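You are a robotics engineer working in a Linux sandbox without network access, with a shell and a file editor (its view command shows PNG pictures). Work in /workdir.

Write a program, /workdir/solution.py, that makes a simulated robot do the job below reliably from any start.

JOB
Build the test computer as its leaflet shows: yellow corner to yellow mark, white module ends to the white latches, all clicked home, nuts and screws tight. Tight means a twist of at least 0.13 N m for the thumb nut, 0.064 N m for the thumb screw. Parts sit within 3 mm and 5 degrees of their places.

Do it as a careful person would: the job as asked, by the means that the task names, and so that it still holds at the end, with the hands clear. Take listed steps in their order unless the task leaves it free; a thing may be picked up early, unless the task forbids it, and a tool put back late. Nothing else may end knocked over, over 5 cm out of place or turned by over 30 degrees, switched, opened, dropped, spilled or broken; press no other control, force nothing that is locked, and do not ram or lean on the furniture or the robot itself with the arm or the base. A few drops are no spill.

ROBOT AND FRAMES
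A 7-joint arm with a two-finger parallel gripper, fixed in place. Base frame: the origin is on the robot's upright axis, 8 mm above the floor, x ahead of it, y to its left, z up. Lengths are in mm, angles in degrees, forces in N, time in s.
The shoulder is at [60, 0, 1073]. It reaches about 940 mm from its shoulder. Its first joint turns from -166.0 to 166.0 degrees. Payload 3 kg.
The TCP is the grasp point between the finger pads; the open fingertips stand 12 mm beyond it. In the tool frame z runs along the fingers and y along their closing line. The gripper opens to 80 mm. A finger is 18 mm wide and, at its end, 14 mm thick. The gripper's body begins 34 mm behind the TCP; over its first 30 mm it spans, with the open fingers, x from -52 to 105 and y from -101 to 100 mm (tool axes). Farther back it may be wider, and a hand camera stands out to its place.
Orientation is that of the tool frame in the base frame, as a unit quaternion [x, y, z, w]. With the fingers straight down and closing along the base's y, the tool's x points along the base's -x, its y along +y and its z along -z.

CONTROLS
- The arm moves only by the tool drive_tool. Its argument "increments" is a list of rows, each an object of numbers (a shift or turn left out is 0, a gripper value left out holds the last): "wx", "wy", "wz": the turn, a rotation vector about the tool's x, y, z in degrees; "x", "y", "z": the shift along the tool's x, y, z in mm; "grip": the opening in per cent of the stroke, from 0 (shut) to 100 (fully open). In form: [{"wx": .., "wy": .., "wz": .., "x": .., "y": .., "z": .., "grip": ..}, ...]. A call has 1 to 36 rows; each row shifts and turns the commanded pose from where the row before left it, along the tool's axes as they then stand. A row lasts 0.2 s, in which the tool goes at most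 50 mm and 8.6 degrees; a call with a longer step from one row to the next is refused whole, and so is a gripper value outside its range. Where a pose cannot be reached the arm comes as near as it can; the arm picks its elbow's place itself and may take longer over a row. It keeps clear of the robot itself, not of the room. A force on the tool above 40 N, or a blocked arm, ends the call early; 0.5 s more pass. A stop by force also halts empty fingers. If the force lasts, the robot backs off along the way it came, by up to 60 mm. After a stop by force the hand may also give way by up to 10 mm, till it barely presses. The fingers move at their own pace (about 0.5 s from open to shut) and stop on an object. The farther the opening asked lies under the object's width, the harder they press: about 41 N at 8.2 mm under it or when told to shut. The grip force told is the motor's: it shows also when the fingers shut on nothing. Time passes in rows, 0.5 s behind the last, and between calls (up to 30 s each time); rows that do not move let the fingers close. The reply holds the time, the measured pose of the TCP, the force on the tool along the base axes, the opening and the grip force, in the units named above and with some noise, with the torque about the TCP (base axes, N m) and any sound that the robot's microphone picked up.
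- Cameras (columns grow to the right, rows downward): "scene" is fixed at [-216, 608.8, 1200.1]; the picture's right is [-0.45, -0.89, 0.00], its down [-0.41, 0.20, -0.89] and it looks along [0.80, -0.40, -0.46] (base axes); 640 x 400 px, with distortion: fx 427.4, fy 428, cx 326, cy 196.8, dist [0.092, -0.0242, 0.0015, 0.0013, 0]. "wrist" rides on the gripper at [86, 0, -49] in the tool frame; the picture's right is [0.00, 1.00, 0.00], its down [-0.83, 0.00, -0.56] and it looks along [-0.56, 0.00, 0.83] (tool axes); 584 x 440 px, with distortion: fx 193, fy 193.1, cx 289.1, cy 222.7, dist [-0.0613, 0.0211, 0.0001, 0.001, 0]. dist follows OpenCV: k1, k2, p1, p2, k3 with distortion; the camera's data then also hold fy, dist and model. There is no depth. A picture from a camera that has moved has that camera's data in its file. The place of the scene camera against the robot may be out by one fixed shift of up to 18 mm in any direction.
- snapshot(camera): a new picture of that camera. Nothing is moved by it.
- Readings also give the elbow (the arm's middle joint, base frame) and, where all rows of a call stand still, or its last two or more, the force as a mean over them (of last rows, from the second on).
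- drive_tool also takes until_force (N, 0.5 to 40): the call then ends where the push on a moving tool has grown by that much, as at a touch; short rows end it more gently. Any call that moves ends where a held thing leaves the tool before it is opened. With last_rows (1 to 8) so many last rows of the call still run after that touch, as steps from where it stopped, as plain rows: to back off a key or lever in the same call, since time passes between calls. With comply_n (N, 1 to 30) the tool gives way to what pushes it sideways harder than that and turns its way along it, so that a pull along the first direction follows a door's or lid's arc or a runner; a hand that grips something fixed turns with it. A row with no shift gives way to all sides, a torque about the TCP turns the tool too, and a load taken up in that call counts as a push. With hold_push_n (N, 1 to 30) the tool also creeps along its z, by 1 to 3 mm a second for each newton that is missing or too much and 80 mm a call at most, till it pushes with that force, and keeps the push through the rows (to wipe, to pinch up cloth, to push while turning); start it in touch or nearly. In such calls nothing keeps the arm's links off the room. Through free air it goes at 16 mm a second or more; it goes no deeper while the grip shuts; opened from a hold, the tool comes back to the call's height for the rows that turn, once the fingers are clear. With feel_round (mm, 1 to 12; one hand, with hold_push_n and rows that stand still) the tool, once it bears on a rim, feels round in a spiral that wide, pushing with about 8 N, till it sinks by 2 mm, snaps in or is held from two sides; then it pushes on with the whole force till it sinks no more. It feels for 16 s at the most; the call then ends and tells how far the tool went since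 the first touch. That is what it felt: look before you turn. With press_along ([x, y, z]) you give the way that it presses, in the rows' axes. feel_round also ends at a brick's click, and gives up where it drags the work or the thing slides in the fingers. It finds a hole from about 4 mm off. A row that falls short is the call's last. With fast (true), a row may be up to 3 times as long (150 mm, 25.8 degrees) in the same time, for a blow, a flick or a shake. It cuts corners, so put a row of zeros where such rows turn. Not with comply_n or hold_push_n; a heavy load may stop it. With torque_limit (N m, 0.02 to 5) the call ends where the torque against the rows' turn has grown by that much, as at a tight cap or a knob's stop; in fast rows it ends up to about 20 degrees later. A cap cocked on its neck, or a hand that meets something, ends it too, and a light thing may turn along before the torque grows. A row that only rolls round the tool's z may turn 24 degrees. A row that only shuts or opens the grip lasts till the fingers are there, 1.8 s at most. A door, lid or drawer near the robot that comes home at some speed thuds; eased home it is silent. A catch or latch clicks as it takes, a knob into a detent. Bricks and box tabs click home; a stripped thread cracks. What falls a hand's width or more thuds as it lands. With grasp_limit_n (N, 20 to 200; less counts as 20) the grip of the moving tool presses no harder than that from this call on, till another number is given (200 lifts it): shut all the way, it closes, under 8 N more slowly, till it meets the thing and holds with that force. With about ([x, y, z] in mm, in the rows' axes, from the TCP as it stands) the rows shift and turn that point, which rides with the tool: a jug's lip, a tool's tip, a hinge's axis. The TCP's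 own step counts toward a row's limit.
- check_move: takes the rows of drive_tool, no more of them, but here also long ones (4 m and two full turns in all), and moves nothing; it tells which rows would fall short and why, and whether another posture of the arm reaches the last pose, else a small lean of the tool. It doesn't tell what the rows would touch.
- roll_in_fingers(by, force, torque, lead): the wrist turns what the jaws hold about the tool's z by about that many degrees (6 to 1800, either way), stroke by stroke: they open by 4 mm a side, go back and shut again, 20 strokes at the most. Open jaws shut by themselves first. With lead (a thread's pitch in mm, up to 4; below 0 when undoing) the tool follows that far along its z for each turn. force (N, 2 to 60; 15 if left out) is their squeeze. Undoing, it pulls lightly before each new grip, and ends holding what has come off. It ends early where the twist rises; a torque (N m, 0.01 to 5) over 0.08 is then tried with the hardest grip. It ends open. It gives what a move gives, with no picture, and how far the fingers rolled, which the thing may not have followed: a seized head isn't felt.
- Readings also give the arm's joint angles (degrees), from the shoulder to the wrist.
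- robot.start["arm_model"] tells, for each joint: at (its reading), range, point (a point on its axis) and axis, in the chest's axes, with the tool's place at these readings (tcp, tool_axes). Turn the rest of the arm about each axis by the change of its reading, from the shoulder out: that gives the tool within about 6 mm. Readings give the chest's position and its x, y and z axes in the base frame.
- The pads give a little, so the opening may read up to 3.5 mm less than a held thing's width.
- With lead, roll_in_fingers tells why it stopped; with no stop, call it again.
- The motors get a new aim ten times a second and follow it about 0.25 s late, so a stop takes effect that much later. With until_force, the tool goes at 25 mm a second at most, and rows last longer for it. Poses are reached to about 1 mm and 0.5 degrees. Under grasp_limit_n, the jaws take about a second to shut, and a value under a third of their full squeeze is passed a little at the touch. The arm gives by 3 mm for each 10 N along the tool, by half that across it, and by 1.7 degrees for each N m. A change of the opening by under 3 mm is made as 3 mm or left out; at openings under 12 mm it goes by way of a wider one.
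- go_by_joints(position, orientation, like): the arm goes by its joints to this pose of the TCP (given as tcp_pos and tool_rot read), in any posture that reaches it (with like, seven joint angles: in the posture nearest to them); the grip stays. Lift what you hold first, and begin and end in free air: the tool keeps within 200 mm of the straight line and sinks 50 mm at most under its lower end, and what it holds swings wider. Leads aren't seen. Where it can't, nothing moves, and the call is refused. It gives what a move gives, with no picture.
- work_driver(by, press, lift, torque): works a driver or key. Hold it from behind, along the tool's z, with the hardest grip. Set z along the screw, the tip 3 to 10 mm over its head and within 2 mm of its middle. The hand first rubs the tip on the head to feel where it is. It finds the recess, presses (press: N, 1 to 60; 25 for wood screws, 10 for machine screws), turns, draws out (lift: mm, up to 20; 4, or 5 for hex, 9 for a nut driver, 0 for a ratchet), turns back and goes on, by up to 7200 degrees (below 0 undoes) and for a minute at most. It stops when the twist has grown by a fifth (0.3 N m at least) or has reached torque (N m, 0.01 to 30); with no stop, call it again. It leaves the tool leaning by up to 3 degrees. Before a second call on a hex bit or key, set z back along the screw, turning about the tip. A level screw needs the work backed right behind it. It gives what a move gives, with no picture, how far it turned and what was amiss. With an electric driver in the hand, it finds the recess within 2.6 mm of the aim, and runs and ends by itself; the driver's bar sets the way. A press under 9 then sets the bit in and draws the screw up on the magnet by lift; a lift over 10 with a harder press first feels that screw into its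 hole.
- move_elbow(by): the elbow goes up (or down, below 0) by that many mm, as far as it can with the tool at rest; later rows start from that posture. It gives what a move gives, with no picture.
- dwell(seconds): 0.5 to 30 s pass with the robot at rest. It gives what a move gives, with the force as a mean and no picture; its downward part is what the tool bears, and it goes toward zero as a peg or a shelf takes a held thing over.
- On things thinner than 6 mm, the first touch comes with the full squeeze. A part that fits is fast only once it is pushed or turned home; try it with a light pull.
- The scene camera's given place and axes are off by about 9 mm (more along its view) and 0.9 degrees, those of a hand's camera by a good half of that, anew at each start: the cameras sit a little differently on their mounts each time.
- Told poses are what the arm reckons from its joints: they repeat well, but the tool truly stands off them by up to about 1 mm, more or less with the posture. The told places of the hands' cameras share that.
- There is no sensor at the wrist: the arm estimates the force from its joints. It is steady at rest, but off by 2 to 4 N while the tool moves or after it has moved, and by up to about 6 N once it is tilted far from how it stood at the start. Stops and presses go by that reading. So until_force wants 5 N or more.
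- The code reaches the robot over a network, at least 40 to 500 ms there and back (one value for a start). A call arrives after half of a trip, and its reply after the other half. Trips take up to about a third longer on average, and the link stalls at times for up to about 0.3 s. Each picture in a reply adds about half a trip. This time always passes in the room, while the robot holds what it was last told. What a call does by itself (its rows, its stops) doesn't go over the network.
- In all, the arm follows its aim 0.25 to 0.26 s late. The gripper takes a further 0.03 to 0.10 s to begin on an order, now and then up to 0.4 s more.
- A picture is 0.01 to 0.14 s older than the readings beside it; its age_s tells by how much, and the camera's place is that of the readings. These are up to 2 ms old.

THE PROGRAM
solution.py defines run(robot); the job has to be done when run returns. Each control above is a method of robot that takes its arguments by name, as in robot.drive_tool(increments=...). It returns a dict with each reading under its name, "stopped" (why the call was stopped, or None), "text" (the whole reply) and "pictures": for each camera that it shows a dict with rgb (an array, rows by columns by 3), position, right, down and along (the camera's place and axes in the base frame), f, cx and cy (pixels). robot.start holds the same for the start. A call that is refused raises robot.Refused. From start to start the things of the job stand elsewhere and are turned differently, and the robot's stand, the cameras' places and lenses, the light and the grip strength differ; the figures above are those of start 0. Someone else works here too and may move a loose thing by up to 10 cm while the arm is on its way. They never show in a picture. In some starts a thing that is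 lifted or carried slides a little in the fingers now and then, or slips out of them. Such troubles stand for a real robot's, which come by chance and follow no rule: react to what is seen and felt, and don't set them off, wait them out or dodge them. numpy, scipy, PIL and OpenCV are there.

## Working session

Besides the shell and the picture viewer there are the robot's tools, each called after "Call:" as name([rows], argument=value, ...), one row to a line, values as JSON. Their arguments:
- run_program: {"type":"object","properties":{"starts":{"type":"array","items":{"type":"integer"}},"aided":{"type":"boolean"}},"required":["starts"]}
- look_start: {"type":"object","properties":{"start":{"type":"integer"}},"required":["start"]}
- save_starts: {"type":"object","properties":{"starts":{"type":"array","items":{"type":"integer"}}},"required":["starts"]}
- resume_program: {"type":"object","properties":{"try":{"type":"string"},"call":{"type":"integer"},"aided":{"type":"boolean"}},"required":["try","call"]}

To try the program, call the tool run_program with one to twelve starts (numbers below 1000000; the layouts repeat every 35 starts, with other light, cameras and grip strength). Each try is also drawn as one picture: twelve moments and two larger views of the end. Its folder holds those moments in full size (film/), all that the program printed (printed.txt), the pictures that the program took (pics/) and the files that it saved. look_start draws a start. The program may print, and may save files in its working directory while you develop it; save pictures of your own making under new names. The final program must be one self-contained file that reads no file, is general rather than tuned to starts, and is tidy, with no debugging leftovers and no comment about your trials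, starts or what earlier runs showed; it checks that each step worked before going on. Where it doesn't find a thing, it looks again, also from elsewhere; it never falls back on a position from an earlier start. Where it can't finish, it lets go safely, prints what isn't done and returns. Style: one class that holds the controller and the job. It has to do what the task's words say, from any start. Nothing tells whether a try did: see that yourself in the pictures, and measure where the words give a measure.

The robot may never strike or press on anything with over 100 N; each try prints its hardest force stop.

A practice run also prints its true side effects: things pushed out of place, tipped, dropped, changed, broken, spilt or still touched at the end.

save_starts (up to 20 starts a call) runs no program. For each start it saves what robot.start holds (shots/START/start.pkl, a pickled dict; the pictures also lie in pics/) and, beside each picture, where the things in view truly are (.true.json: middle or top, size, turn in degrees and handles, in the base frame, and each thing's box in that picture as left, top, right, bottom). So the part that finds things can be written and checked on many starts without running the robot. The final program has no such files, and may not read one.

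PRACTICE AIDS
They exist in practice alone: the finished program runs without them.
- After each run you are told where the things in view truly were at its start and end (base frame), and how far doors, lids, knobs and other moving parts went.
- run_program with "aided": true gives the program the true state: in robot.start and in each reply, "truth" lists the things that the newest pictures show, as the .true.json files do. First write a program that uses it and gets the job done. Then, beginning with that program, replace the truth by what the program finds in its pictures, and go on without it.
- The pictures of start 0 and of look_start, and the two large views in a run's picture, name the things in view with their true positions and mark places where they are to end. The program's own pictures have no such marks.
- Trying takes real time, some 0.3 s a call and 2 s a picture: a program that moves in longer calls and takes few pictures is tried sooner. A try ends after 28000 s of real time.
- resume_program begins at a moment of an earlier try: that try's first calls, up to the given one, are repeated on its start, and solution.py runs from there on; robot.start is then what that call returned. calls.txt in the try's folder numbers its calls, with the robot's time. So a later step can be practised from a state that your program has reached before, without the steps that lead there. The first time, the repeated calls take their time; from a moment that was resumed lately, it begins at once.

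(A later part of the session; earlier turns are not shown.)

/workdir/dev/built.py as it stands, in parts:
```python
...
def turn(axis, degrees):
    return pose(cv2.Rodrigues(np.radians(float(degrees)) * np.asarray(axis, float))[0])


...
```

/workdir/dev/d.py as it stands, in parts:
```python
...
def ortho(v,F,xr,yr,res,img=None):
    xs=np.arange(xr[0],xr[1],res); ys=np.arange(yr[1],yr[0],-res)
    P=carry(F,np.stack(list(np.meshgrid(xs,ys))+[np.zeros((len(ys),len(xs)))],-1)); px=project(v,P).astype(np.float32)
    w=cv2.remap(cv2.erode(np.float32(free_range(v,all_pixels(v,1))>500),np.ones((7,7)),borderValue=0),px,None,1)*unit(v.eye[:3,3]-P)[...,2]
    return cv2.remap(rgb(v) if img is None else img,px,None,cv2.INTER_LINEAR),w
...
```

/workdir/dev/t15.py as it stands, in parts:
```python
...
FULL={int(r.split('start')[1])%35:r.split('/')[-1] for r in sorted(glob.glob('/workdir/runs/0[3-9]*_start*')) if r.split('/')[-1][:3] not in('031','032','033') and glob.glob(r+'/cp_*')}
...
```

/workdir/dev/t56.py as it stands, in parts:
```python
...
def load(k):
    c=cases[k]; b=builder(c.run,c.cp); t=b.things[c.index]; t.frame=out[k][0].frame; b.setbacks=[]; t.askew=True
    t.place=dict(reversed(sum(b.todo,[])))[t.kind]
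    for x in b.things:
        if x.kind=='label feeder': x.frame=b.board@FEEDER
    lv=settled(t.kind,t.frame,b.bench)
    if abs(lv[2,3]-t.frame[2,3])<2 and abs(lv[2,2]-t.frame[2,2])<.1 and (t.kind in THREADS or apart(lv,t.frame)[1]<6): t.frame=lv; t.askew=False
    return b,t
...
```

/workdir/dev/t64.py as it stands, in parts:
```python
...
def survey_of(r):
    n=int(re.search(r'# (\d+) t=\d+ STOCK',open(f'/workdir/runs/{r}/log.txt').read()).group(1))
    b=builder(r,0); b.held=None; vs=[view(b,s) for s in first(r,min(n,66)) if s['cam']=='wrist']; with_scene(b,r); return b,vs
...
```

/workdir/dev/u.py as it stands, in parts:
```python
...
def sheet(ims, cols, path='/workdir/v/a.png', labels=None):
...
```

```bash
cd /workdir/dev; cat > t65.py <<'E'
from t64 import *
LF=pickle.load(open('leaflets.pkl','rb')); ims=[]
for k in (2,12,31):
    b,vs=survey_of(FULL[k]); F=LF[k]@turn(X,90)
    im=ortho(b.scene,F,(-220,220),(-10,310),1)[0]
    for x in range(-200,201,50): cv2.line(im,(x+220,310),(x+220,320),(255,0,0))
    for z in range(0,301,50): cv2.line(im,(0,310-z),(10,310-z),(255,0,0))
    ims.append(im)
sheet(ims,3)
E
python3 t65.py; sed -n '/^def patches/,$p' ../src/b_vision.py; grep -n "^HUES\|^PAINTS" -A2 ../src/b_vision.py
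```

```text
def patches(shape):
    """A coarse skin, with the directions from which each of its points can be seen."""
    if not hasattr(shape, "patches"):
        sides = np.sort(shape.size)
        shape.patches = faces = skin(shape, np.sqrt(sides[2] * (sides[1] + sides[0]) / 130))
        large = faces.area > 0.08 * np.median(faces.area)
        for name, values in list(vars(faces).items()):
            setattr(faces, name, values[large])
        eyes = shape.middle + DIRECTIONS * 8 * sides[2]
        faces.open = np.array([(faces.normals @ way < 0.05) | (
            cast(shape, eye, unit(faces.points - eye))[0] > norm(faces.points - eye) - 0.2)
            for way, eye in zip(DIRECTIONS, eyes)])
    return shape.patches


def exposed(view, shape, frames, screens=()):
    """For each of many poses, the pixels of a shape's patches and the areas with which the view shows them."""
    faces, seen = patches(shape), inverse(view.eye) @ frames
    ways = -unit(np.einsum("kji,kj->ki", seen[:, :3, :3], seen[:, :3, 3]) + shape.middle)
    shown = np.maximum(ways @ faces.normals.T, 0) * faces.area * faces.open[np.argmax(ways @ DIRECTIONS.T, 1)]
    local = np.float32(seen[:, :3, :3] @ faces.points.T + seen[:, :3, 3:]).transpose(0, 2, 1)
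    pixels = to_pixels(view, local)
    if screens:
        return pixels, shown * in_sight(view, carry(view.eye, local.reshape(-1, 3)), screens).reshape(shown.shape)
    return pixels, shown * (free_range(view, pixels) > 1.1 * local[..., 2])


def agreement(views, shape, frames, screens=()):
    """For each of many poses, how well the views show the shape's paints there: in all, and from -1 to 1."""
    paints = patches(shape).paint
    total, count = np.zeros(len(frames)), np.zeros(len(frames))
    for view in views:
        pixels, shown = exposed(view, shape, frames, screens)
        for paint in np.unique(paints):
            rows, columns = np.nonzero((paints == paint) & (shown > 0))
            votes = evidence(colours(view, pixels[rows, columns]), PAINTS[paint]) * shown[rows, columns]
            total += np.bincount(rows, votes, len(frames))
        count += shown.sum(1)
    return total, total / np.maximum(count, 1e-6)


def search_shape(views, shape, frames, doubt, rounds=9, keep=4):
    """Improves the best of many guessed poses by random steps; returns them with their agreement."""
    chance = np.random.default_rng(0)
    frames = np.array(frames)
    totals = np.concatenate([agreement(views, shape, frames[k:k + 200])[0] for k in range(0, len(frames), 200)])
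    leaders = []
    for frame in frames[np.argsort(-totals)[:150]]:
        if len(leaders) < keep and all(apart(frame, other)[1] > 35 or apart(frame, other)[0] > 40
                                       for other in leaders):
            leaders.append(frame)
    found = []
    for frame in leaders:
        for scale in np.geomspace(1, 0.12, rounds):
            steps = chance.normal(size=(48, 6)) * doubt * scale
            steps[0] = 0
            middle = pose(None, carry(frame, shape.middle))
            tried = middle @ np.array([nudge(step) for step in steps]) @ inverse(middle) @ frame
            best = np.argsort(-agreement(views, shape, tried)[0])[:5]
            frame = middle @ nudge(np.average(steps[best], 0, (6, 4, 3, 2, 1))) @ inverse(middle) @ frame
        total, share = agreement(views, shape, frame[None])
        found.append(Record(frame=frame, total=total[0], share=share[0]))
    return sorted(found, key=lambda each: -each.total)
5:HUES = {"teal": (152, 190, 0.30, 1.2), "green": (80, 154, 0.15, 1.2), "yellow": (33, 62, 0.42, 1.2),
6-        "red": (-9, 13, 0.48, 1.2), "orange": (14, 32, 0.56, 1.2), "copper": (9, 29, 0.40, 0.85),
7-        "blue": (208, 240, 0.35, 1.2), "pink": (-28, 4, 0.17, 0.52)}
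8:PAINTS = list(HUES) + ["nickel", "white", "black", "metal", "fins", "any"]
9-BEYOND = len(PAINTS)
10-
```

View /workdir/v/a.png

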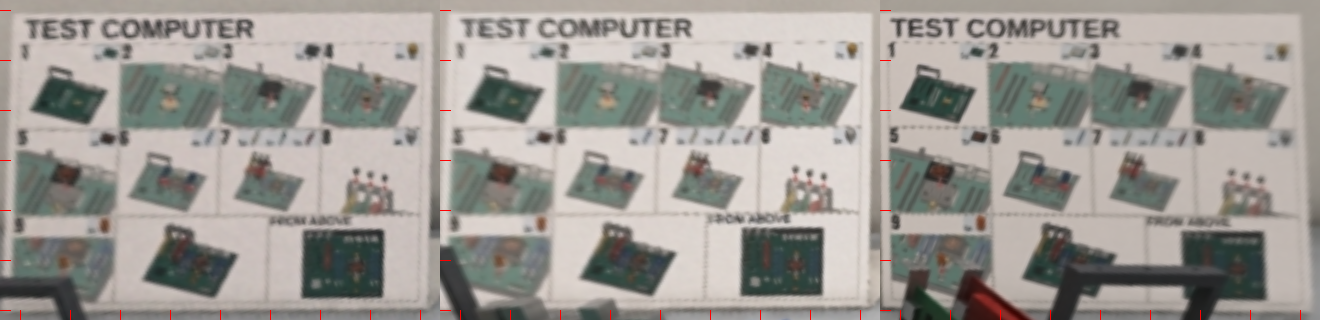

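```bash
cd /workdir && wc -l src/*.py && cat src/g_hand.py
```

```text
   160 src/a_geom.py
   447 src/b_vision.py
   191 src/c_models.py
   181 src/d_finding.py
   201 src/d_grips.py
   230 src/e_arm.py
   332 src/f_sight.py
   206 src/f_think.py
   262 src/g_hand.py
   126 src/h_job.py
     2 src/z_run.py
  2338 total
    # ------------------------------------------------------------ handling

    def set_jaws(self, opening):
        self.drive([self.aim] * 3, opening, grasp_limit_n=200)

    def pick(self, thing, grip, views):
        """Takes a thing in a grip, after a last look from just before it."""
        self.travel(thing.frame @ grip.tool @ shift(z=-HOVER), grip.opening)
        view, screens = self.snap(), self.screens(thing)
        if unit(view.eye[:3, 3] - (thing.frame @ grip.tool)[:3, 3])[2] > 0.3:
            last = judge([view], thing.kind, thing.frame, spread(2, 2), screens, (6, 3, 2))
            say("hover", thing.kind, round(last.merit, 2), round(thing.merit, 2), np.round(step_of(inverse(thing.frame) @ last.frame)[:3], 1), err(thing))  # DEVX
            thing.doubted = last.merit < 0.35 and not thing.doubted
            if thing.doubted:
                raise RuntimeError(f"the {thing.kind} is not where it was")
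            thing.frame = judge([view] * 2 + views, thing.kind, thing.frame, leeway(thing.kind) / 4, screens, (3, 2, 1.5)).frame
        tool = thing.frame @ grip.tool
        tool = shift(z=max(0, -0.3 - self.off_bench(carry(tool, outline(hand_shape(grip.opening)))))) @ tool
        self.approach(tool)
        self.set_jaws(0)
        say("closed", self.opening, "want", round(grip.width, 1), self.reading["grip_force"], self.reading["force"])  # DEVX
        if not max(SHUT, (grip.width if grip.use == FIT else 0.55 * grip.width) - 4.5) < self.opening < grip.width + 3:
            self.misses += [carry(thing.frame, thing.shape.middle)] * (self.opening <= SHUT and thing.merit < 1)
            self.set_jaws(grip.opening)
            raise RuntimeError(f"the {thing.kind} was not gripped")
        thing.grip, thing.width, thing.down, self.held = inverse(grip.tool), self.opening, -tool[2, :3], thing
        thing.grip[[0, 2], 3] += (inverse(self.tool) @ thing.frame @ grip.tool)[[0, 2], 3]
        thing.taken, thing.trail = thing.grip, [thing.frame]
        self.glide(shift(z=25) @ self.aim, stride=6, rest=0, until_force=max(ENTRIES[thing.kind].push, 16))
        self.glide(shift(z=35) @ self.aim, stride=15)

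    def see_in_hand(self, views, pressed=False):
        """Finds how the held thing sits in the fingers. It may have slid; a card, or what was pressed, may have swung."""
        thing, tool, ray = self.held, views[0].tool, unit(self.mount[:3, 3])
        expected = tool @ thing.taken
        frame, score = fit_shape(views, thing.shape, expected, spread(0.6, (0.3, 0.8, 0.1)), anchor=tool, reaches=(4, 2.5, 1.5))
        down = min((unit(way * (1, 0, 1) + 0.1 * Z) for way in (thing.down, -tool[2, :3])), key=lambda way: abs(way @ ray))
        slides = (0, 3, 6, -3) if abs(down @ ray) < 0.85 else (0,)
        swings = (0, -6, 6) if pressed or thing.kind in CARD_SLOTS else (0,)
        anchor = tool @ pose(axes_from(down, np.cross(Y, down)))
        loose = spread((0.6, 0.6, len(slides)), (0.3, max(*swings, 0.8), 0.1))
        guesses = [anchor @ shift(z=slide) @ turn(Y, swing) @ inverse(anchor) @ expected for slide in slides for swing in swings]
        other, better = max((fit_shape(views, thing.shape, guess, loose, anchor, (5, 3, 2, 1.5), expected=expected)
                             for guess in guesses), key=lambda fit: fit[1])
        moved = better > (1.05 if pressed else 1.15) * (score + 0.02) and len(slides) > 1
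        say("in hand", thing.kind, self.opening, moved, [(float(round(s, 2)), slid(tool, f, thing)) for f, s in ((frame, score), (other, better))], err(thing, other if moved else frame), "was", err(thing, tool @ thing.grip)[:22])  # DEVX
        thing.grip = inverse(tool) @ (other if moved else frame)
        thing.taken = thing.grip if moved else thing.taken

    def sight(self, seat, pressed=False):
        """Looks at the held thing and at what takes it; returns the seat as the camera sees it from here."""
        view, base = self.snap(), self.base_of(self.held.kind)
        self.see_in_hand([view, self.snap("scene")] if self.scene and ENTRIES[self.held.kind].half else [view], pressed)
        frame, score = fit_shape([view], base.shape, base.frame, spread((1.0, 1.0, 0.4), (0.1, 0.1, 0.2)),
                                 anchor=shift(*seat[:3, 3]), reaches=(3, 2, 1.5),
                                 screens=self.screens(base) + [screen(self.held.shape, view.tool @ self.held.grip)])
        say("base", round(score, 2), np.round((inverse(seat) @ frame @ inverse(base.frame) @ seat)[:3, 3], 2))  # DEVX
        return frame @ inverse(base.frame) @ seat

    def base_of(self, kind):
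        return next(thing for thing in self.things if thing.kind == ("heat sink" if kind == "cooler fan" else "board"))

    def lead(self, *frames, stride=2.0):
        """Leads the held thing slowly through poses, in or near touch; returns the force on it."""
        tools = [frame @ inverse(self.held.grip) for frame in frames]
        return self.creep(subdivide([self.aim, *tools], stride, 1.0))

    def creep(self, tools):
        self.drive(tools + tools[-1:] * 2)
        return np.subtract(self.reading["force"], self.unloaded)

    def weigh(self):
        self.drive([self.aim] * 2)
        self.unloaded = np.array(self.reading["mean force"])

    def height_over(self, goal):
        return (self.tool @ self.held.grip - goal)[2, 3]

    def press(self, force, most):
        """Pushes straight down by so many mm at most, till the force is reached or something clicks.

        The hand gives way sideward, and wiggles under a firm push so that nothing stays caught on a chamfer.
        """
        load, start = np.subtract(self.reading["force"], self.unloaded), self.tool[:3, 3]
        for _ in range(16):
            gone = start - self.tool[:3, 3]
            if load[2] > (min(force, 24) if self.clicked else force) - 1 or gone[2] > most or norm(gone[:2]) > 4.5:
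                break
            goal = shift(*load[:2] / 3.5, -np.clip((force - load[2]) / 2.6, 1, 3 if load[2] < 9 else 2.2)) @ self.aim
            load = self.creep([goal @ shift(y=side) for side in ((0, 0) if load[2] < 9 else (1.5, 1.5, -1.5, -1.5, 0))])
            rep(self, "press", self.dbg)  # DEVX

    def ease_off(self):
        self.creep(subdivide([self.aim, pose(self.aim[:3, :3], self.tool[:3, 3])], 5))

    def slot_in(self, goal, entry):
        """Sets a long edge into its slot, one end first against the slot's end; tells whether it got down."""
        def slanted(along, height, rise):
            return (goal @ shift(0, along - entry.half, entry.mouth + height)
                    @ turn(X, np.degrees(rise / entry.half / 2)) @ shift(y=entry.half))

        self.lead(slanted(1.6, 2, 5), slanted(1.6, -2.6, 5))
        self.lead(slanted(-2.4, -2.6, 5), stride=1)
        rep(self, "end back", goal)  # DEVX
        self.lead(slanted(-2.4, -2.6, 0), slanted(-1.2, -4.5, 0), stride=1)
        rep(self, "level", goal)  # DEVX
        return self.height_over(goal) < entry.mouth + 3

    def touch(self, goal, start, lowest):
        """Lowers the held part from a height over a pose till it bears on something; returns its height there."""
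        now, height = self.aim @ self.held.grip, start - 4
        self.lead(shift(z=max(0, start + (goal - now)[2, 3])) @ now, *[shift(z=start) @ goal] * 2, shift(z=height) @ goal)
        while self.height_over(goal) < height + 1.5 and height > lowest - 1.5:
            height -= 1.5 if self.height_over(goal) > height + 0.6 else 2.5
            self.lead(shift(z=height) @ goal)
        rep(self, "touch", self.dbg)  # DEVX
        return self.height_over(goal)

    def peg_in(self, goal, entry):
        """Sets a part on its seat, trying round about till it sinks in; tells whether it is worth a push."""
        closing = unit((inverse(goal) @ self.aim)[:3, 1] * (1, 1, 0))
        rim, depth, heights = entry.mouth, entry.mouth - entry.stop, {}

        def probe(place):
            return self.touch(goal @ shift(*np.dot(place, [np.cross(closing, Z), closing])), rim + 3, rim - depth - 3)

        if entry.rim:
            felt = probe((0, entry.rim))
            rim = felt if felt > rim - 4 else rim
        for _ in range(entry.tries):
            lower = [place for place, height in heights.items() if entry.sunk / 2 < rim - height <= entry.sunk]
            place = min((place for place in itertools.product(range(-6, 7), range(-2, 3)) if place not in heights),
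                        key=lambda place: norm((place - np.mean(lower or [(0, 0)], 0)) * (1 if lower else 0.45, 1)))
            heights[place] = height = probe(place)
            if entry.sunk < rim - height < depth + 3:
                return True
            if height > rim + 0.7:
                rim, heights = height, {place: height}
        if entry.push > 10:
            probe(min(heights, key=heights.get))
        return entry.push > 10

    def insert(self, seat):
        """Brings the held part to its seat and pushes it home; tells whether it clicked, if it should."""
        entry = ENTRIES[self.held.kind]
        ahead = shift(0, -3 * bool(entry.half), entry.mouth + 7)
        self.travel(seat @ shift(0, ahead[1, 3], entry.high) @ inverse(self.held.grip))
        for attempt, (x, y) in enumerate(((0, 0), (0, -1), (0.8, 0.8), (-0.8, 0), (0, 2))[:5 if entry.half else 3]):
            self.settle(self.sight(seat, attempt > 0) @ ahead @ inverse(self.held.grip), stride=10, until_force=12)
            self.weigh()
            checkpoint(self, "over " + self.held.kind)  # DEVX
            goal, self.clicked = self.sight(seat), False
            self.dbg = goal  # DEVX
            if self.slot_in(goal @ shift(x, y), entry) if entry.half else self.peg_in(goal, entry):
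                self.press(entry.push, entry.mouth + 2)
                self.ease_off()
                rep(self, "eased", goal)  # DEVX
                if self.clicked or entry.push < 10:
                    return True
                if attempt and self.height_over(goal) < 2.5 and norm((self.tool @ self.held.grip - goal)[:2, 3]) < 3:
                    return False
            self.lead(goal @ ahead @ shift(y=-ahead[1, 3], z=4), stride=3)
        raise RuntimeError(f"the {self.held.kind} did not go home")

    def tamp(self, thing, seat):
        """Presses a part that slides in the fingers home with their tips."""
        tools = [seat @ shift(z=thing.shape.high[0, 2] + TIP + 9) @ turn(Z, yaw) @ DOWNWARD @ shift(y=5) for yaw in (90, 270)]
        tool = next(filter(self.posture, tools), tools[0])
        self.travel(shift(z=HOVER) @ tool, 0)
        self.approach(tool)
        self.weigh()
        self.press(36, 11)
        self.ease_off()
        self.glide(shift(z=HOVER) @ tool, stride=10)
        if not self.clicked:
            raise RuntimeError(f"the {thing.kind} did not click")

    def put_down(self, goal):
        """Lays the held thing down; to the bench's edge it comes from over the bench."""
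        tool = shift(z=40) @ goal @ inverse(self.held.grip)
        inland = shift(*self.edge[:3, 1] * max(0, 80 - (inverse(self.edge) @ goal)[1, 3])) @ tool
        self.travel(inland if self.reachable(inland) and self.free(inland, self.opening) > 12 else tool)
        self.see_in_hand([self.snap()])
        self.glide(*(shift(z=height) @ goal @ inverse(self.held.grip) for height in (30, 8)), stride=10, until_force=12)
        self.dbg = goal  # DEVX
        self.touch(goal, 7, -2)
        self.ease_off()

    def release(self, opening):
        """Lets go, opening the jaws no wider than there is room for, and draws back."""
        if self.clearance(self.aim, opening, 2.0) < min(1.5, self.clearance(self.aim, self.opening, 2.0) - 0.5):
            opening = self.opening + SLACK + 0.6
        thing, self.held = self.held, None
        thing.frame, thing.askew, thing.trail = self.tool @ thing.grip, True, []
        self.set_jaws(opening)
        self.glide(self.aim @ shift(z=-HOVER), stride=10)

    def shove(self, move):
        """Pushes a thing along with a fingertip, or draws it along under a light press."""
        say("SHOVE", move.thing.kind, move.pressing, round(move.cost), np.round(move.push @ self.board[:3, :2]), round(move.opening), fmt(inverse(self.board) @ move.tool))  # DEVX
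        self.setbacks.append(move.tool)
        self.travel(move.tool @ shift(z=-HOVER), move.opening)
        self.approach(move.tool @ shift(z=-4 * move.pressing))
        move.thing.frame, move.thing.trail = shift(*0.8 * move.push) @ move.thing.frame, [move.thing.frame]
        if move.pressing:
            for push in ([np.zeros(3)] * 9, np.linspace(0, move.push, 16)):
                self.drive([shift(*each) @ self.aim for each in push], hold_push_n=6, press_along=(-self.aim[2, :3]).tolist())
                self.lose_aim()
        else:
            self.glide(shift(*move.push) @ move.tool, stride=5, until_force=12)
        self.glide(shift(*-2 * unit(move.push)) @ self.aim @ shift(z=-HOVER), stride=8)

    def screw_down(self, thing, degrees):
        """Runs a nut or screw down between the fingers, by so many degrees or till it is tight."""
        thread = THREADS[thing.kind]
        over = self.board @ shift(*thing.place) @ shift(z=thread.height)
        tools = [over @ turn(Z, yaw + 28) @ DOWNWARD for yaw in (90, 270)]
        tool = next(each for each in tools if self.posture(each) and self.posture(each @ turn(Z, 60)))
        self.travel(tool @ shift(z=-HOVER), thread.opening)
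        self.approach(tool)
        checkpoint(self, "round " + thing.kind)  # DEVX

        def roll(stroke, twist):
            self.glide(tool, opening=thread.opening, rest=0)
            reply = self.note(self.robot.roll_in_fingers(by=stroke, force=15, lead=0.8, torque=twist))
            self.lose_aim()
            if reply["stopped"] or reply.get("strokes") != 1: rep(self, "rolled %s" % twist, over)  # DEVX
            return "torque asked for" in str(reply["stopped"])

        thing.tight = any(roll(thread.stroke, thread.twists[0]) for _ in range(degrees // thread.stroke))
        if thing.tight:
            any(roll(56, thread.twists[1]) for _ in range(2))
        self.glide(self.aim @ shift(z=-HOVER), stride=10)

    def recover(self):
        """Frees the hand after a mishap: what it still holds is laid on the open bench."""
        thing = self.held
        if thing:
            thing.frame, thing.askew, thing.width = self.tool @ thing.grip, True, 0.0
        if thing and self.opening > SHUT:
            self.glide(shift(z=40) @ self.aim, stride=8)
            self.lay_down(thing)
        elif thing:
            self.held = None
            thing.trail.append(thing.frame)
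            thing.frame = shift(z=self.bench + 10 - carry(thing.frame, outline(thing.shape))[:, 2].min()) @ thing.frame
        if self.clearance(self.aim, self.opening) < 15:
            self.glide(self.aim @ shift(z=-HOVER), stride=10)

    def lay_down(self, thing):
        """Lowers a thing onto the open bench by feel, however it hangs in the fingers."""
        for place in self.open_places(thing, 8):
            tool = turn(Z, heading(place - self.shoulder) - heading(self.aim[:3, 3] - self.shoulder)) @ self.aim
            tool[:3, 3] = place
            tool = shift(z=self.bench + 1 - self.lowest(tool, 80)) @ tool
            if self.reachable(tool) and self.room(hand_shape(80), tool, 10.0) > 5:
                break
        self.travel(shift(z=CRUISE) @ tool)
        with contextlib.suppress(RuntimeError):
            self.glide(tool, stride=5, until_force=6)
        self.release(min(self.opening + 20, 80))
        thing.trail = [thing.frame]
```

```bash
cd /workdir && cat src/h_job.py src/z_run.py src/e_arm.py
```

```text
    # ------------------------------------------------------------ the job

    def seats(self, kind, place):
        """The poses in which a part fits its place."""
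        seat = self.board @ shift(*place)
        if kind == "cooler fan":
            seat = self.base_of(kind).frame @ shift(*np.subtract(place, SINK_SEAT))
        return [seat @ turn(Z, yaw) for yaw in range(0, 360, ENTRIES[kind].symmetry)]

    def burden(self, thing, parts, step):
        """How hard it is to take a part now and the others after it. What has to be pushed free is best done early."""
        picks = [] if thing.frame is None else self.picks(thing, thing.frame, 5)
        own = min((cost + 150 * (grip.use == MOVE) for cost, grip in picks), default=2400 - 400 * len(parts))
        entry = next(each for each in step if each[0] == thing.kind)
        parts, step = [each for each in parts if each is not thing], [each for each in step if each is not entry]
        frame, thing.frame = thing.frame, self.board @ shift(*entry[1])
        later = min((self.burden(other, parts, step) for other in parts), default=0)
        thing.frame = frame
        return own + 0.9 * later

    def next_move(self, step):
        """Looks at the parts that are due, and plans the next move of one that has strayed, else of the handiest."""
        places = dict(reversed(step))
        parts = [thing for thing in self.things if thing.kind in places and not thing.fitted]
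        parts = sorted(parts, key=lambda thing: (not thing.trail, self.burden(thing, parts, step) + 20 * thing.mishaps))
        if "cooler fan" in places:
            self.inspect(self.base_of("cooler fan"), self.base_of("cooler fan").frame, 4.5)
        for thing in parts:
            views, thing.place = self.examine(thing), places[thing.kind]
            seats = self.seats(thing.kind, thing.place)
            if views and not self.blocked(thing, seats[0]):
                move = self.plan(thing, seats) or self.plan_rescue(thing) or self.plan_shove(thing)
                if move:
                    return move, views
        raise LookupError(f"the {parts[0].kind} " + ("was not found" if parts[0].frame is None else "cannot be reached"))

    def inspect(self, thing, seat, tolerance):
        """Checks in close pictures that a part sits on its seat."""
        before, views = self.board, self.close_views(carry(seat, thing.shape.middle), thing.shape.size.max())
        self.follow_board(views)
        seat = self.board @ inverse(before) @ seat
        found = max((judge(views, thing.kind, frame, spread(1.5, 2), self.screens(thing), (4, 3, 2, 1.5))
                     for frame in (seat, thing.frame)), key=lambda each: each.merit)
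        distance, angle = apart(seat @ shift(*thing.shape.middle), found.frame @ shift(*thing.shape.middle))
        say("INSPECT", thing.kind, round(found.merit, 2), fmt(inverse(seat) @ found.frame), err(thing, seat))  # DEVX
        thing.frame = pose(seat[:3, :3] if thing.kind != "heat sink" else turn(Z, heading(found.frame[:, 0]))[:3, :3], found.frame[:3, 3])
        if distance > tolerance or angle > 5 or found.merit < 0.1:
            thing.frame = found.frame
            raise RuntimeError(f"the {thing.kind} is not on its seat")

    def carry_out(self, move, views):
        thing = move.thing
        if move.grip is None:
            return self.shove(move)
        say("PLAN", thing.kind, move.grip.use, round(move.cost), fmt(move.grip.tool), "->", fmt(inverse(self.board) @ move.goal))  # DEVX
        self.setbacks.append(thing.frame @ move.grip.tool)
        self.pick(thing, move.grip, views)
        self.see_in_hand([self.snap()])
        self.setbacks.pop()
        if move.final:
            home = self.insert(move.goal)
            self.release(move.grip.opening)
            if not home:
                self.tamp(thing, move.goal)
            if thing.kind in THREADS:
                self.screw_down(thing, THREADS[thing.kind].run)
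            self.inspect(thing, move.goal, 4.5 if self.clicked else 2.8)
            thing.fitted = True
        else:
            self.setbacks.append(move.goal @ move.grip.tool)
            self.put_down(move.goal)
            self.setbacks.pop()
            self.release(move.grip.opening)
            thing.frame = move.goal

    def fit_parts(self, step):
        """Fits the parts of a step, striking off their places; a mishap means another try."""
        last = None
        for _ in range(8 + 8 * len(step)):
            move = None
            try:
                if not step:
                    return self.tighten_all()
                move, views = self.next_move(step)
                self.carry_out(move, views)
                if move.thing.fitted:
                    step.remove((move.thing.kind, move.thing.place))
            except (RuntimeError, self.robot.Refused) as mishap:
                say("MISHAP", mishap, [f.name for f in traceback.extract_tb(mishap.__traceback__)][1:])  # DEVX
                last = mishap
                if move:
                    move.thing.mishaps += 1
                self.free_hand()
            self.glide(self.aim); checkpoint(self, "move done")  # DEVX
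        raise LookupError(f"too many tries; last mishap: {last}")

    def tighten_all(self):
        for thing in self.things:
            if thing.kind in THREADS and thing.fitted and not thing.tight:
                self.screw_down(thing, 1800)
                if not thing.tight:
                    print(f"A {thing.kind} is as tight as the fingers get it, but its twist was not confirmed.")
                    thing.tight = True

    def free_hand(self):
        """Recovers from a mishap, even if that brings another."""
        for _ in range(3):
            with contextlib.suppress(RuntimeError, self.robot.Refused):
                return self.recover()
        if self.held:
            self.release(self.opening + 8)

    def build(self):
        try:
            self.find_board()
            self.calibrate_scene()
            self.views += self.survey()
            self.take_stock(self.views)
            say("STOCK", [(t.kind[:9], round(t.merit, 1)) for t in self.things if t.kind in STOCK and t.merit < 0.9])  # DEVX
            for step in self.todo:
                self.fit_parts(step)
        except (LookupError, RuntimeError, self.robot.Refused) as trouble:
            say("GIVE UP", traceback.format_exc())  # DEVX
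            print(f"Not finished ({trouble}). Still to be fitted: {', '.join(kind for step in self.todo for kind, _ in step)}.")
        with contextlib.suppress(RuntimeError, self.robot.Refused):
            self.find_way(self.home(), None)
def run(robot):
    Builder(robot).build()
class Builder:
    """The controller of the arm and its camera, and the job that they do."""

    def __init__(self, robot):
        self.robot = robot
        model = robot.start["arm_model"]
        self.shoulder = np.add(robot.start["chest position"], model["point"][0])
        self.limits = np.array(model["range"])
        self.clicked = False
        self.note(robot.start)
        self.lose_aim()
        self.mount = inverse(self.tool) @ make_view(robot.start["pictures"]["wrist"]).told
        self.mount_error = np.eye(4)
        self.gains = None
        self.covers = {}
        self.scene = None
        self.views = []
        self.board = None
        self.bench = self.tool[2, 3] - 300
        self.edge = None
        self.things = []
        self.held = None
        self.unloaded = np.zeros(3)
        self.setbacks = []
        self.misses = []
        self.todo = [list(step) for step in STEPS]

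    # ------------------------------------------------------------ moving

    def note(self, reply):
        self.reading = reply
        self.tool = pose(Rotation.from_quat(reply["tool_rot"]).as_matrix(), reply["tcp_pos"])
        self.opening = reply["opening"]
        for sound in re.findall("snap|click|pop", str(reply.get("heard"))):
            self.clicked = sound != "pop"
        return reply

    def lose_aim(self):
        self.aim, self.aim_doubt = self.tool, np.diag(spread(1.0, 0.5) ** 2)

    def rows_for(self, poses, opening=None):
        """The rows that lead through the poses, and the commanded pose at their end; the jaws open late."""
        aim, rows = self.aim, []
        for goal in poses:
            step = step_of(inverse(aim) @ goal)
            step = np.round(np.r_[step[:3], np.degrees(step[3:])], 1)
            aim = aim @ nudge(np.r_[step[:3], np.radians(step[3:])])
            rows.append(dict(zip(("x", "y", "z", "wx", "wy", "wz"), step.tolist())))
            if opening is not None and (opening < self.opening or len(rows) >= len(poses) // 2):
                rows[-1]["grip"] = float(np.clip(opening / 0.8, 0, 100))
        return rows, aim

    def drive(self, poses, opening=None, **options):
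        """Sends one row for each pose and keeps track of the commanded pose."""
        for first in range(0, len(poses), 36):
            rows, aim = self.rows_for(poses[first:first + 36], opening)
            carried = adjoint(inverse(aim) @ self.aim)
            self.note(self.robot.drive_tool(increments=rows, **options))
            self.aim, self.aim_doubt = aim, carried @ self.aim_doubt @ carried.T
            if self.reading["stopped"]:
                self.lose_aim()
                raise RuntimeError(self.reading["stopped"])
            if self.held and self.opening < 0.4 * self.held.width:
                raise RuntimeError(f"the {self.held.kind} slipped")

    def glide(self, *goals, stride=45, opening=None, rest=1, **options):
        """Moves in straight lines through free air; the pose reached tells more about the commanded one."""
        self.drive(subdivide([self.aim, *goals], stride) + [goals[-1]] * rest, opening, **options)
        distance, angle = apart(self.aim, self.tool)
        if distance > 12 or angle > 3:
            self.lose_aim()
            raise RuntimeError("the arm fell short")
        doubt = self.aim_doubt + np.diag(spread(0.05, 0.01) ** 2)
        gain = doubt @ np.linalg.inv(doubt + np.diag(spread(0.32, 0.2) ** 2))
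        self.aim = self.aim @ nudge(gain @ step_of(inverse(self.aim) @ self.tool))
        self.aim_doubt = doubt - gain @ doubt
        if apart(self.aim, self.tool)[0] > 1.2:
            self.lose_aim()

    def settle(self, goal, **options):
        """Moves to a pose nearby, as exactly as the arm can."""
        for _ in range(3):
            self.glide(goal, **options)
            distance, angle = apart(goal, self.tool)
            if distance < 0.8 and angle < 0.5:
                return

    def approach(self, goal):
        """Goes the last stretch to a pose among things, ever more slowly, and stops at a touch."""
        distance = apart(self.aim, goal)[0]
        near = between(goal, self.aim, min(1.0, 9 / max(distance, 1.0)))
        self.glide(near, *subdivide([near, goal], 2), stride=6, until_force=10)
        if apart(goal, self.tool)[0] > 0.8:
            self.settle(goal, until_force=10)

    def posture(self, tool, bearable=60):
        """A comfortable posture for a tool pose, or None."""
        found = postures(tool, self.shoulder, self.limits)
        strain = (np.abs(found.swivel) + 6 * np.maximum(12 - found.slack, 0)
                  + np.maximum(np.abs(found.joints[:, 3:5]) - (155, 75), 0) @ (6, 1.5))
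        if len(strain) == 0 or strain.min() > bearable:
            return None
        best = np.argmin(strain)
        upright = turn(unit(found.wrist[best] - self.shoulder), -np.clip(found.swivel[best], -15, 15))
        return Record(joints=found.joints[best], wrist=found.wrist[best], strain=strain[best],
                      elbow=self.shoulder + carry(upright, found.elbow[best] - self.shoulder))

    def room(self, shape, frame, limit, ignore=()):
        """How far a shape is from the things on the bench, up to a limit."""
        for thing in self.things:
            if thing.frame is not None and thing is not self.held and not any(thing is each for each in ignore):
                limit = gap(shape, frame, thing.shape, thing.frame, limit)
        return limit

    def lowest(self, tool, opening):
        return carry(tool, outline(hand_shape(opening)))[:, 2].min()

    def off_bench(self, points):
        """How far the nearest of some points is from the bench, above it or in front of its edge."""
        distances = points[:, 2] - self.bench
        if self.edge is not None:
            distances = np.maximum(distances, (self.edge[:3, 3] - points) @ self.edge[:3, 1])
        return distances.min()

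    def clearance(self, tool, opening, limit=20.0, ignore=()):
        """How far the hand is from the bench and what is on it, up to a limit."""
        hand = hand_shape(opening)
        return self.room(hand, tool, min(limit, self.off_bench(carry(tool, outline(hand)))), ignore)

    def reachable(self, tool, daring=0.0):
        """Whether the arm can take a tool pose with its wrist and elbow clear of the room."""
        found = self.posture(tool, 60 + 2 * daring)
        if found is None:
            return False
        joints = np.array([found.wrist, found.elbow, (found.wrist + found.elbow) / 2])
        return self.off_bench(joints) > 90 - daring and all(
            self.room(SHAPES["joint"], shift(*joint), 1.0) > -daring for joint in joints)

    def cruising(self, tool, lift=0.0):
        """A pose, raised till the hand and what it holds are above all that stands on the bench."""
        low = self.lowest(tool, self.opening)
        if self.held:
            low = min(low, carry(tool @ self.held.grip, outline(self.held.shape))[:, 2].min())
        return shift(z=max(0, self.bench + CRUISE + lift - low)) @ tool

    def route(self, goal, backs, lift, bulge):
        """A way to a pose that leads back along the tool, up, round the shoulder with a bulge, down and in."""
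        start, end = self.aim @ shift(z=-backs[0]), goal @ shift(z=-backs[1])
        first = to_polar(self.shoulder, start, self.reading["joint angles"])
        last = to_polar(self.shoulder, end, self.posture(goal).joints)
        shares = np.linspace(0, 1, 41)[:, None]
        values = first + shares * (last - first) + np.minimum(1, 3 * np.sin(np.pi * shares)) * bulge
        cruise = [self.cruising(from_polar(self.shoulder, each), lift) for each in values]
        path, kept = subdivide([self.aim, start, *cruise, end, goal], 7, 1.3), [self.aim]
        for tool, following in zip(path, path[1:]):
            if max(np.divide(apart(kept[-1], following), (44, 7.7))) > 1:
                kept.append(tool)
        return kept[1:] + [goal]

    def ways(self, goal):
        """Ways to a pose, ever more roundabout."""
        distance, angle = apart(self.aim, goal)
        if distance < 110 and angle < 40:
            yield subdivide([self.aim, goal], 25)
        chance = np.random.default_rng(len(self.setbacks))
        for scale in np.minimum(1, np.sqrt(np.arange(90) / 20)):
            yield self.route(goal, np.maximum(chance.uniform(-60, 120, 2), 0) * scale, chance.uniform(0, 100) * scale,
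                             chance.normal(size=6) * (10, 70, 0, 18, 18, 20) * scale)

    def free(self, tool, opening, limit=18.0):
        room = self.clearance(tool, opening, limit)
        return self.room(self.held.shape, tool @ self.held.grip, room) if self.held else room

    def raise_elbow(self):
        """Turning the tool lets the elbow sag; this puts it back up."""
        found = self.posture(self.aim)
        if found is None or found.elbow[2] - self.reading["elbow"][2] > 15:
            with contextlib.suppress(self.robot.Refused):
                self.note(self.robot.move_elbow(by=300))

    def follow(self, path, opening):
        """Follows a path as far as the arm can, leg by leg; tells whether it got to the end."""
        while path:
            short = self.robot.check_move(increments=self.rows_for(path[:34])[0]).get("would fall short")
            count = int(re.search(r"\d+", short).group()) - 3 if short else 34
            if short: say("SHORT", len(path), short[:150])  # DEVX
            if count < 3:
                return False
            leg, path = path[:count], path[count:]
            self.glide(*leg, opening=None if path and (opening or 0) > self.opening else opening, rest=2)
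            self.raise_elbow()
        return True

    def find_way(self, goal, opening):
        """Tries one free way to a pose after another, with less and less room to spare."""
        for count, path in enumerate(self.ways(goal)):
            narrow = self.opening if opening is None else min(opening, self.opening)
            ends = min(self.free(self.aim, narrow), self.free(goal, narrow))
            needed = min(ends - 0.3, ends * (0.6 - count / 200))
            if (all(self.reachable(tool, 8 + count / 6) for tool in path[:-1])
                    and all(self.free(tool, narrow) > needed for tool in subdivide([self.aim, *path], 23))):
                if count > 3: say("WAY", count)  # DEVX
                if self.follow(path, opening):
                    return True
        return False

    def travel(self, goal, opening=None):
        """Goes to a pose anywhere over the bench, if need be by way of a fresh posture."""
        if self.posture(goal) is None or not (
                self.find_way(goal, opening) or (self.go_home() and self.find_way(goal, opening))):
            raise RuntimeError("a pose is out of reach")
        if apart(goal, self.tool)[0] > 1.5:
            self.glide(goal)

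    def home(self):
        """A pose high over the bench."""
        bearing = np.clip(heading(self.aim[:3, 3] - self.shoulder), -20, 70)
        return from_polar(self.shoulder, (bearing, 480, self.shoulder[2], 0, 0, -45))

    def go_home(self):
        """Goes home, and there into a comfortable posture."""
        say("GO HOME")  # DEVX
        home = self.home()
        if not self.find_way(home, None):
            return False
        with contextlib.suppress(self.robot.Refused):
            self.note(self.robot.go_by_joints(position=home[:3, 3].tolist(), like=self.posture(home).joints.tolist(),
                                              orientation=Rotation.from_matrix(home[:3, :3]).as_quat().tolist()))
            self.lose_aim()
        return True
```

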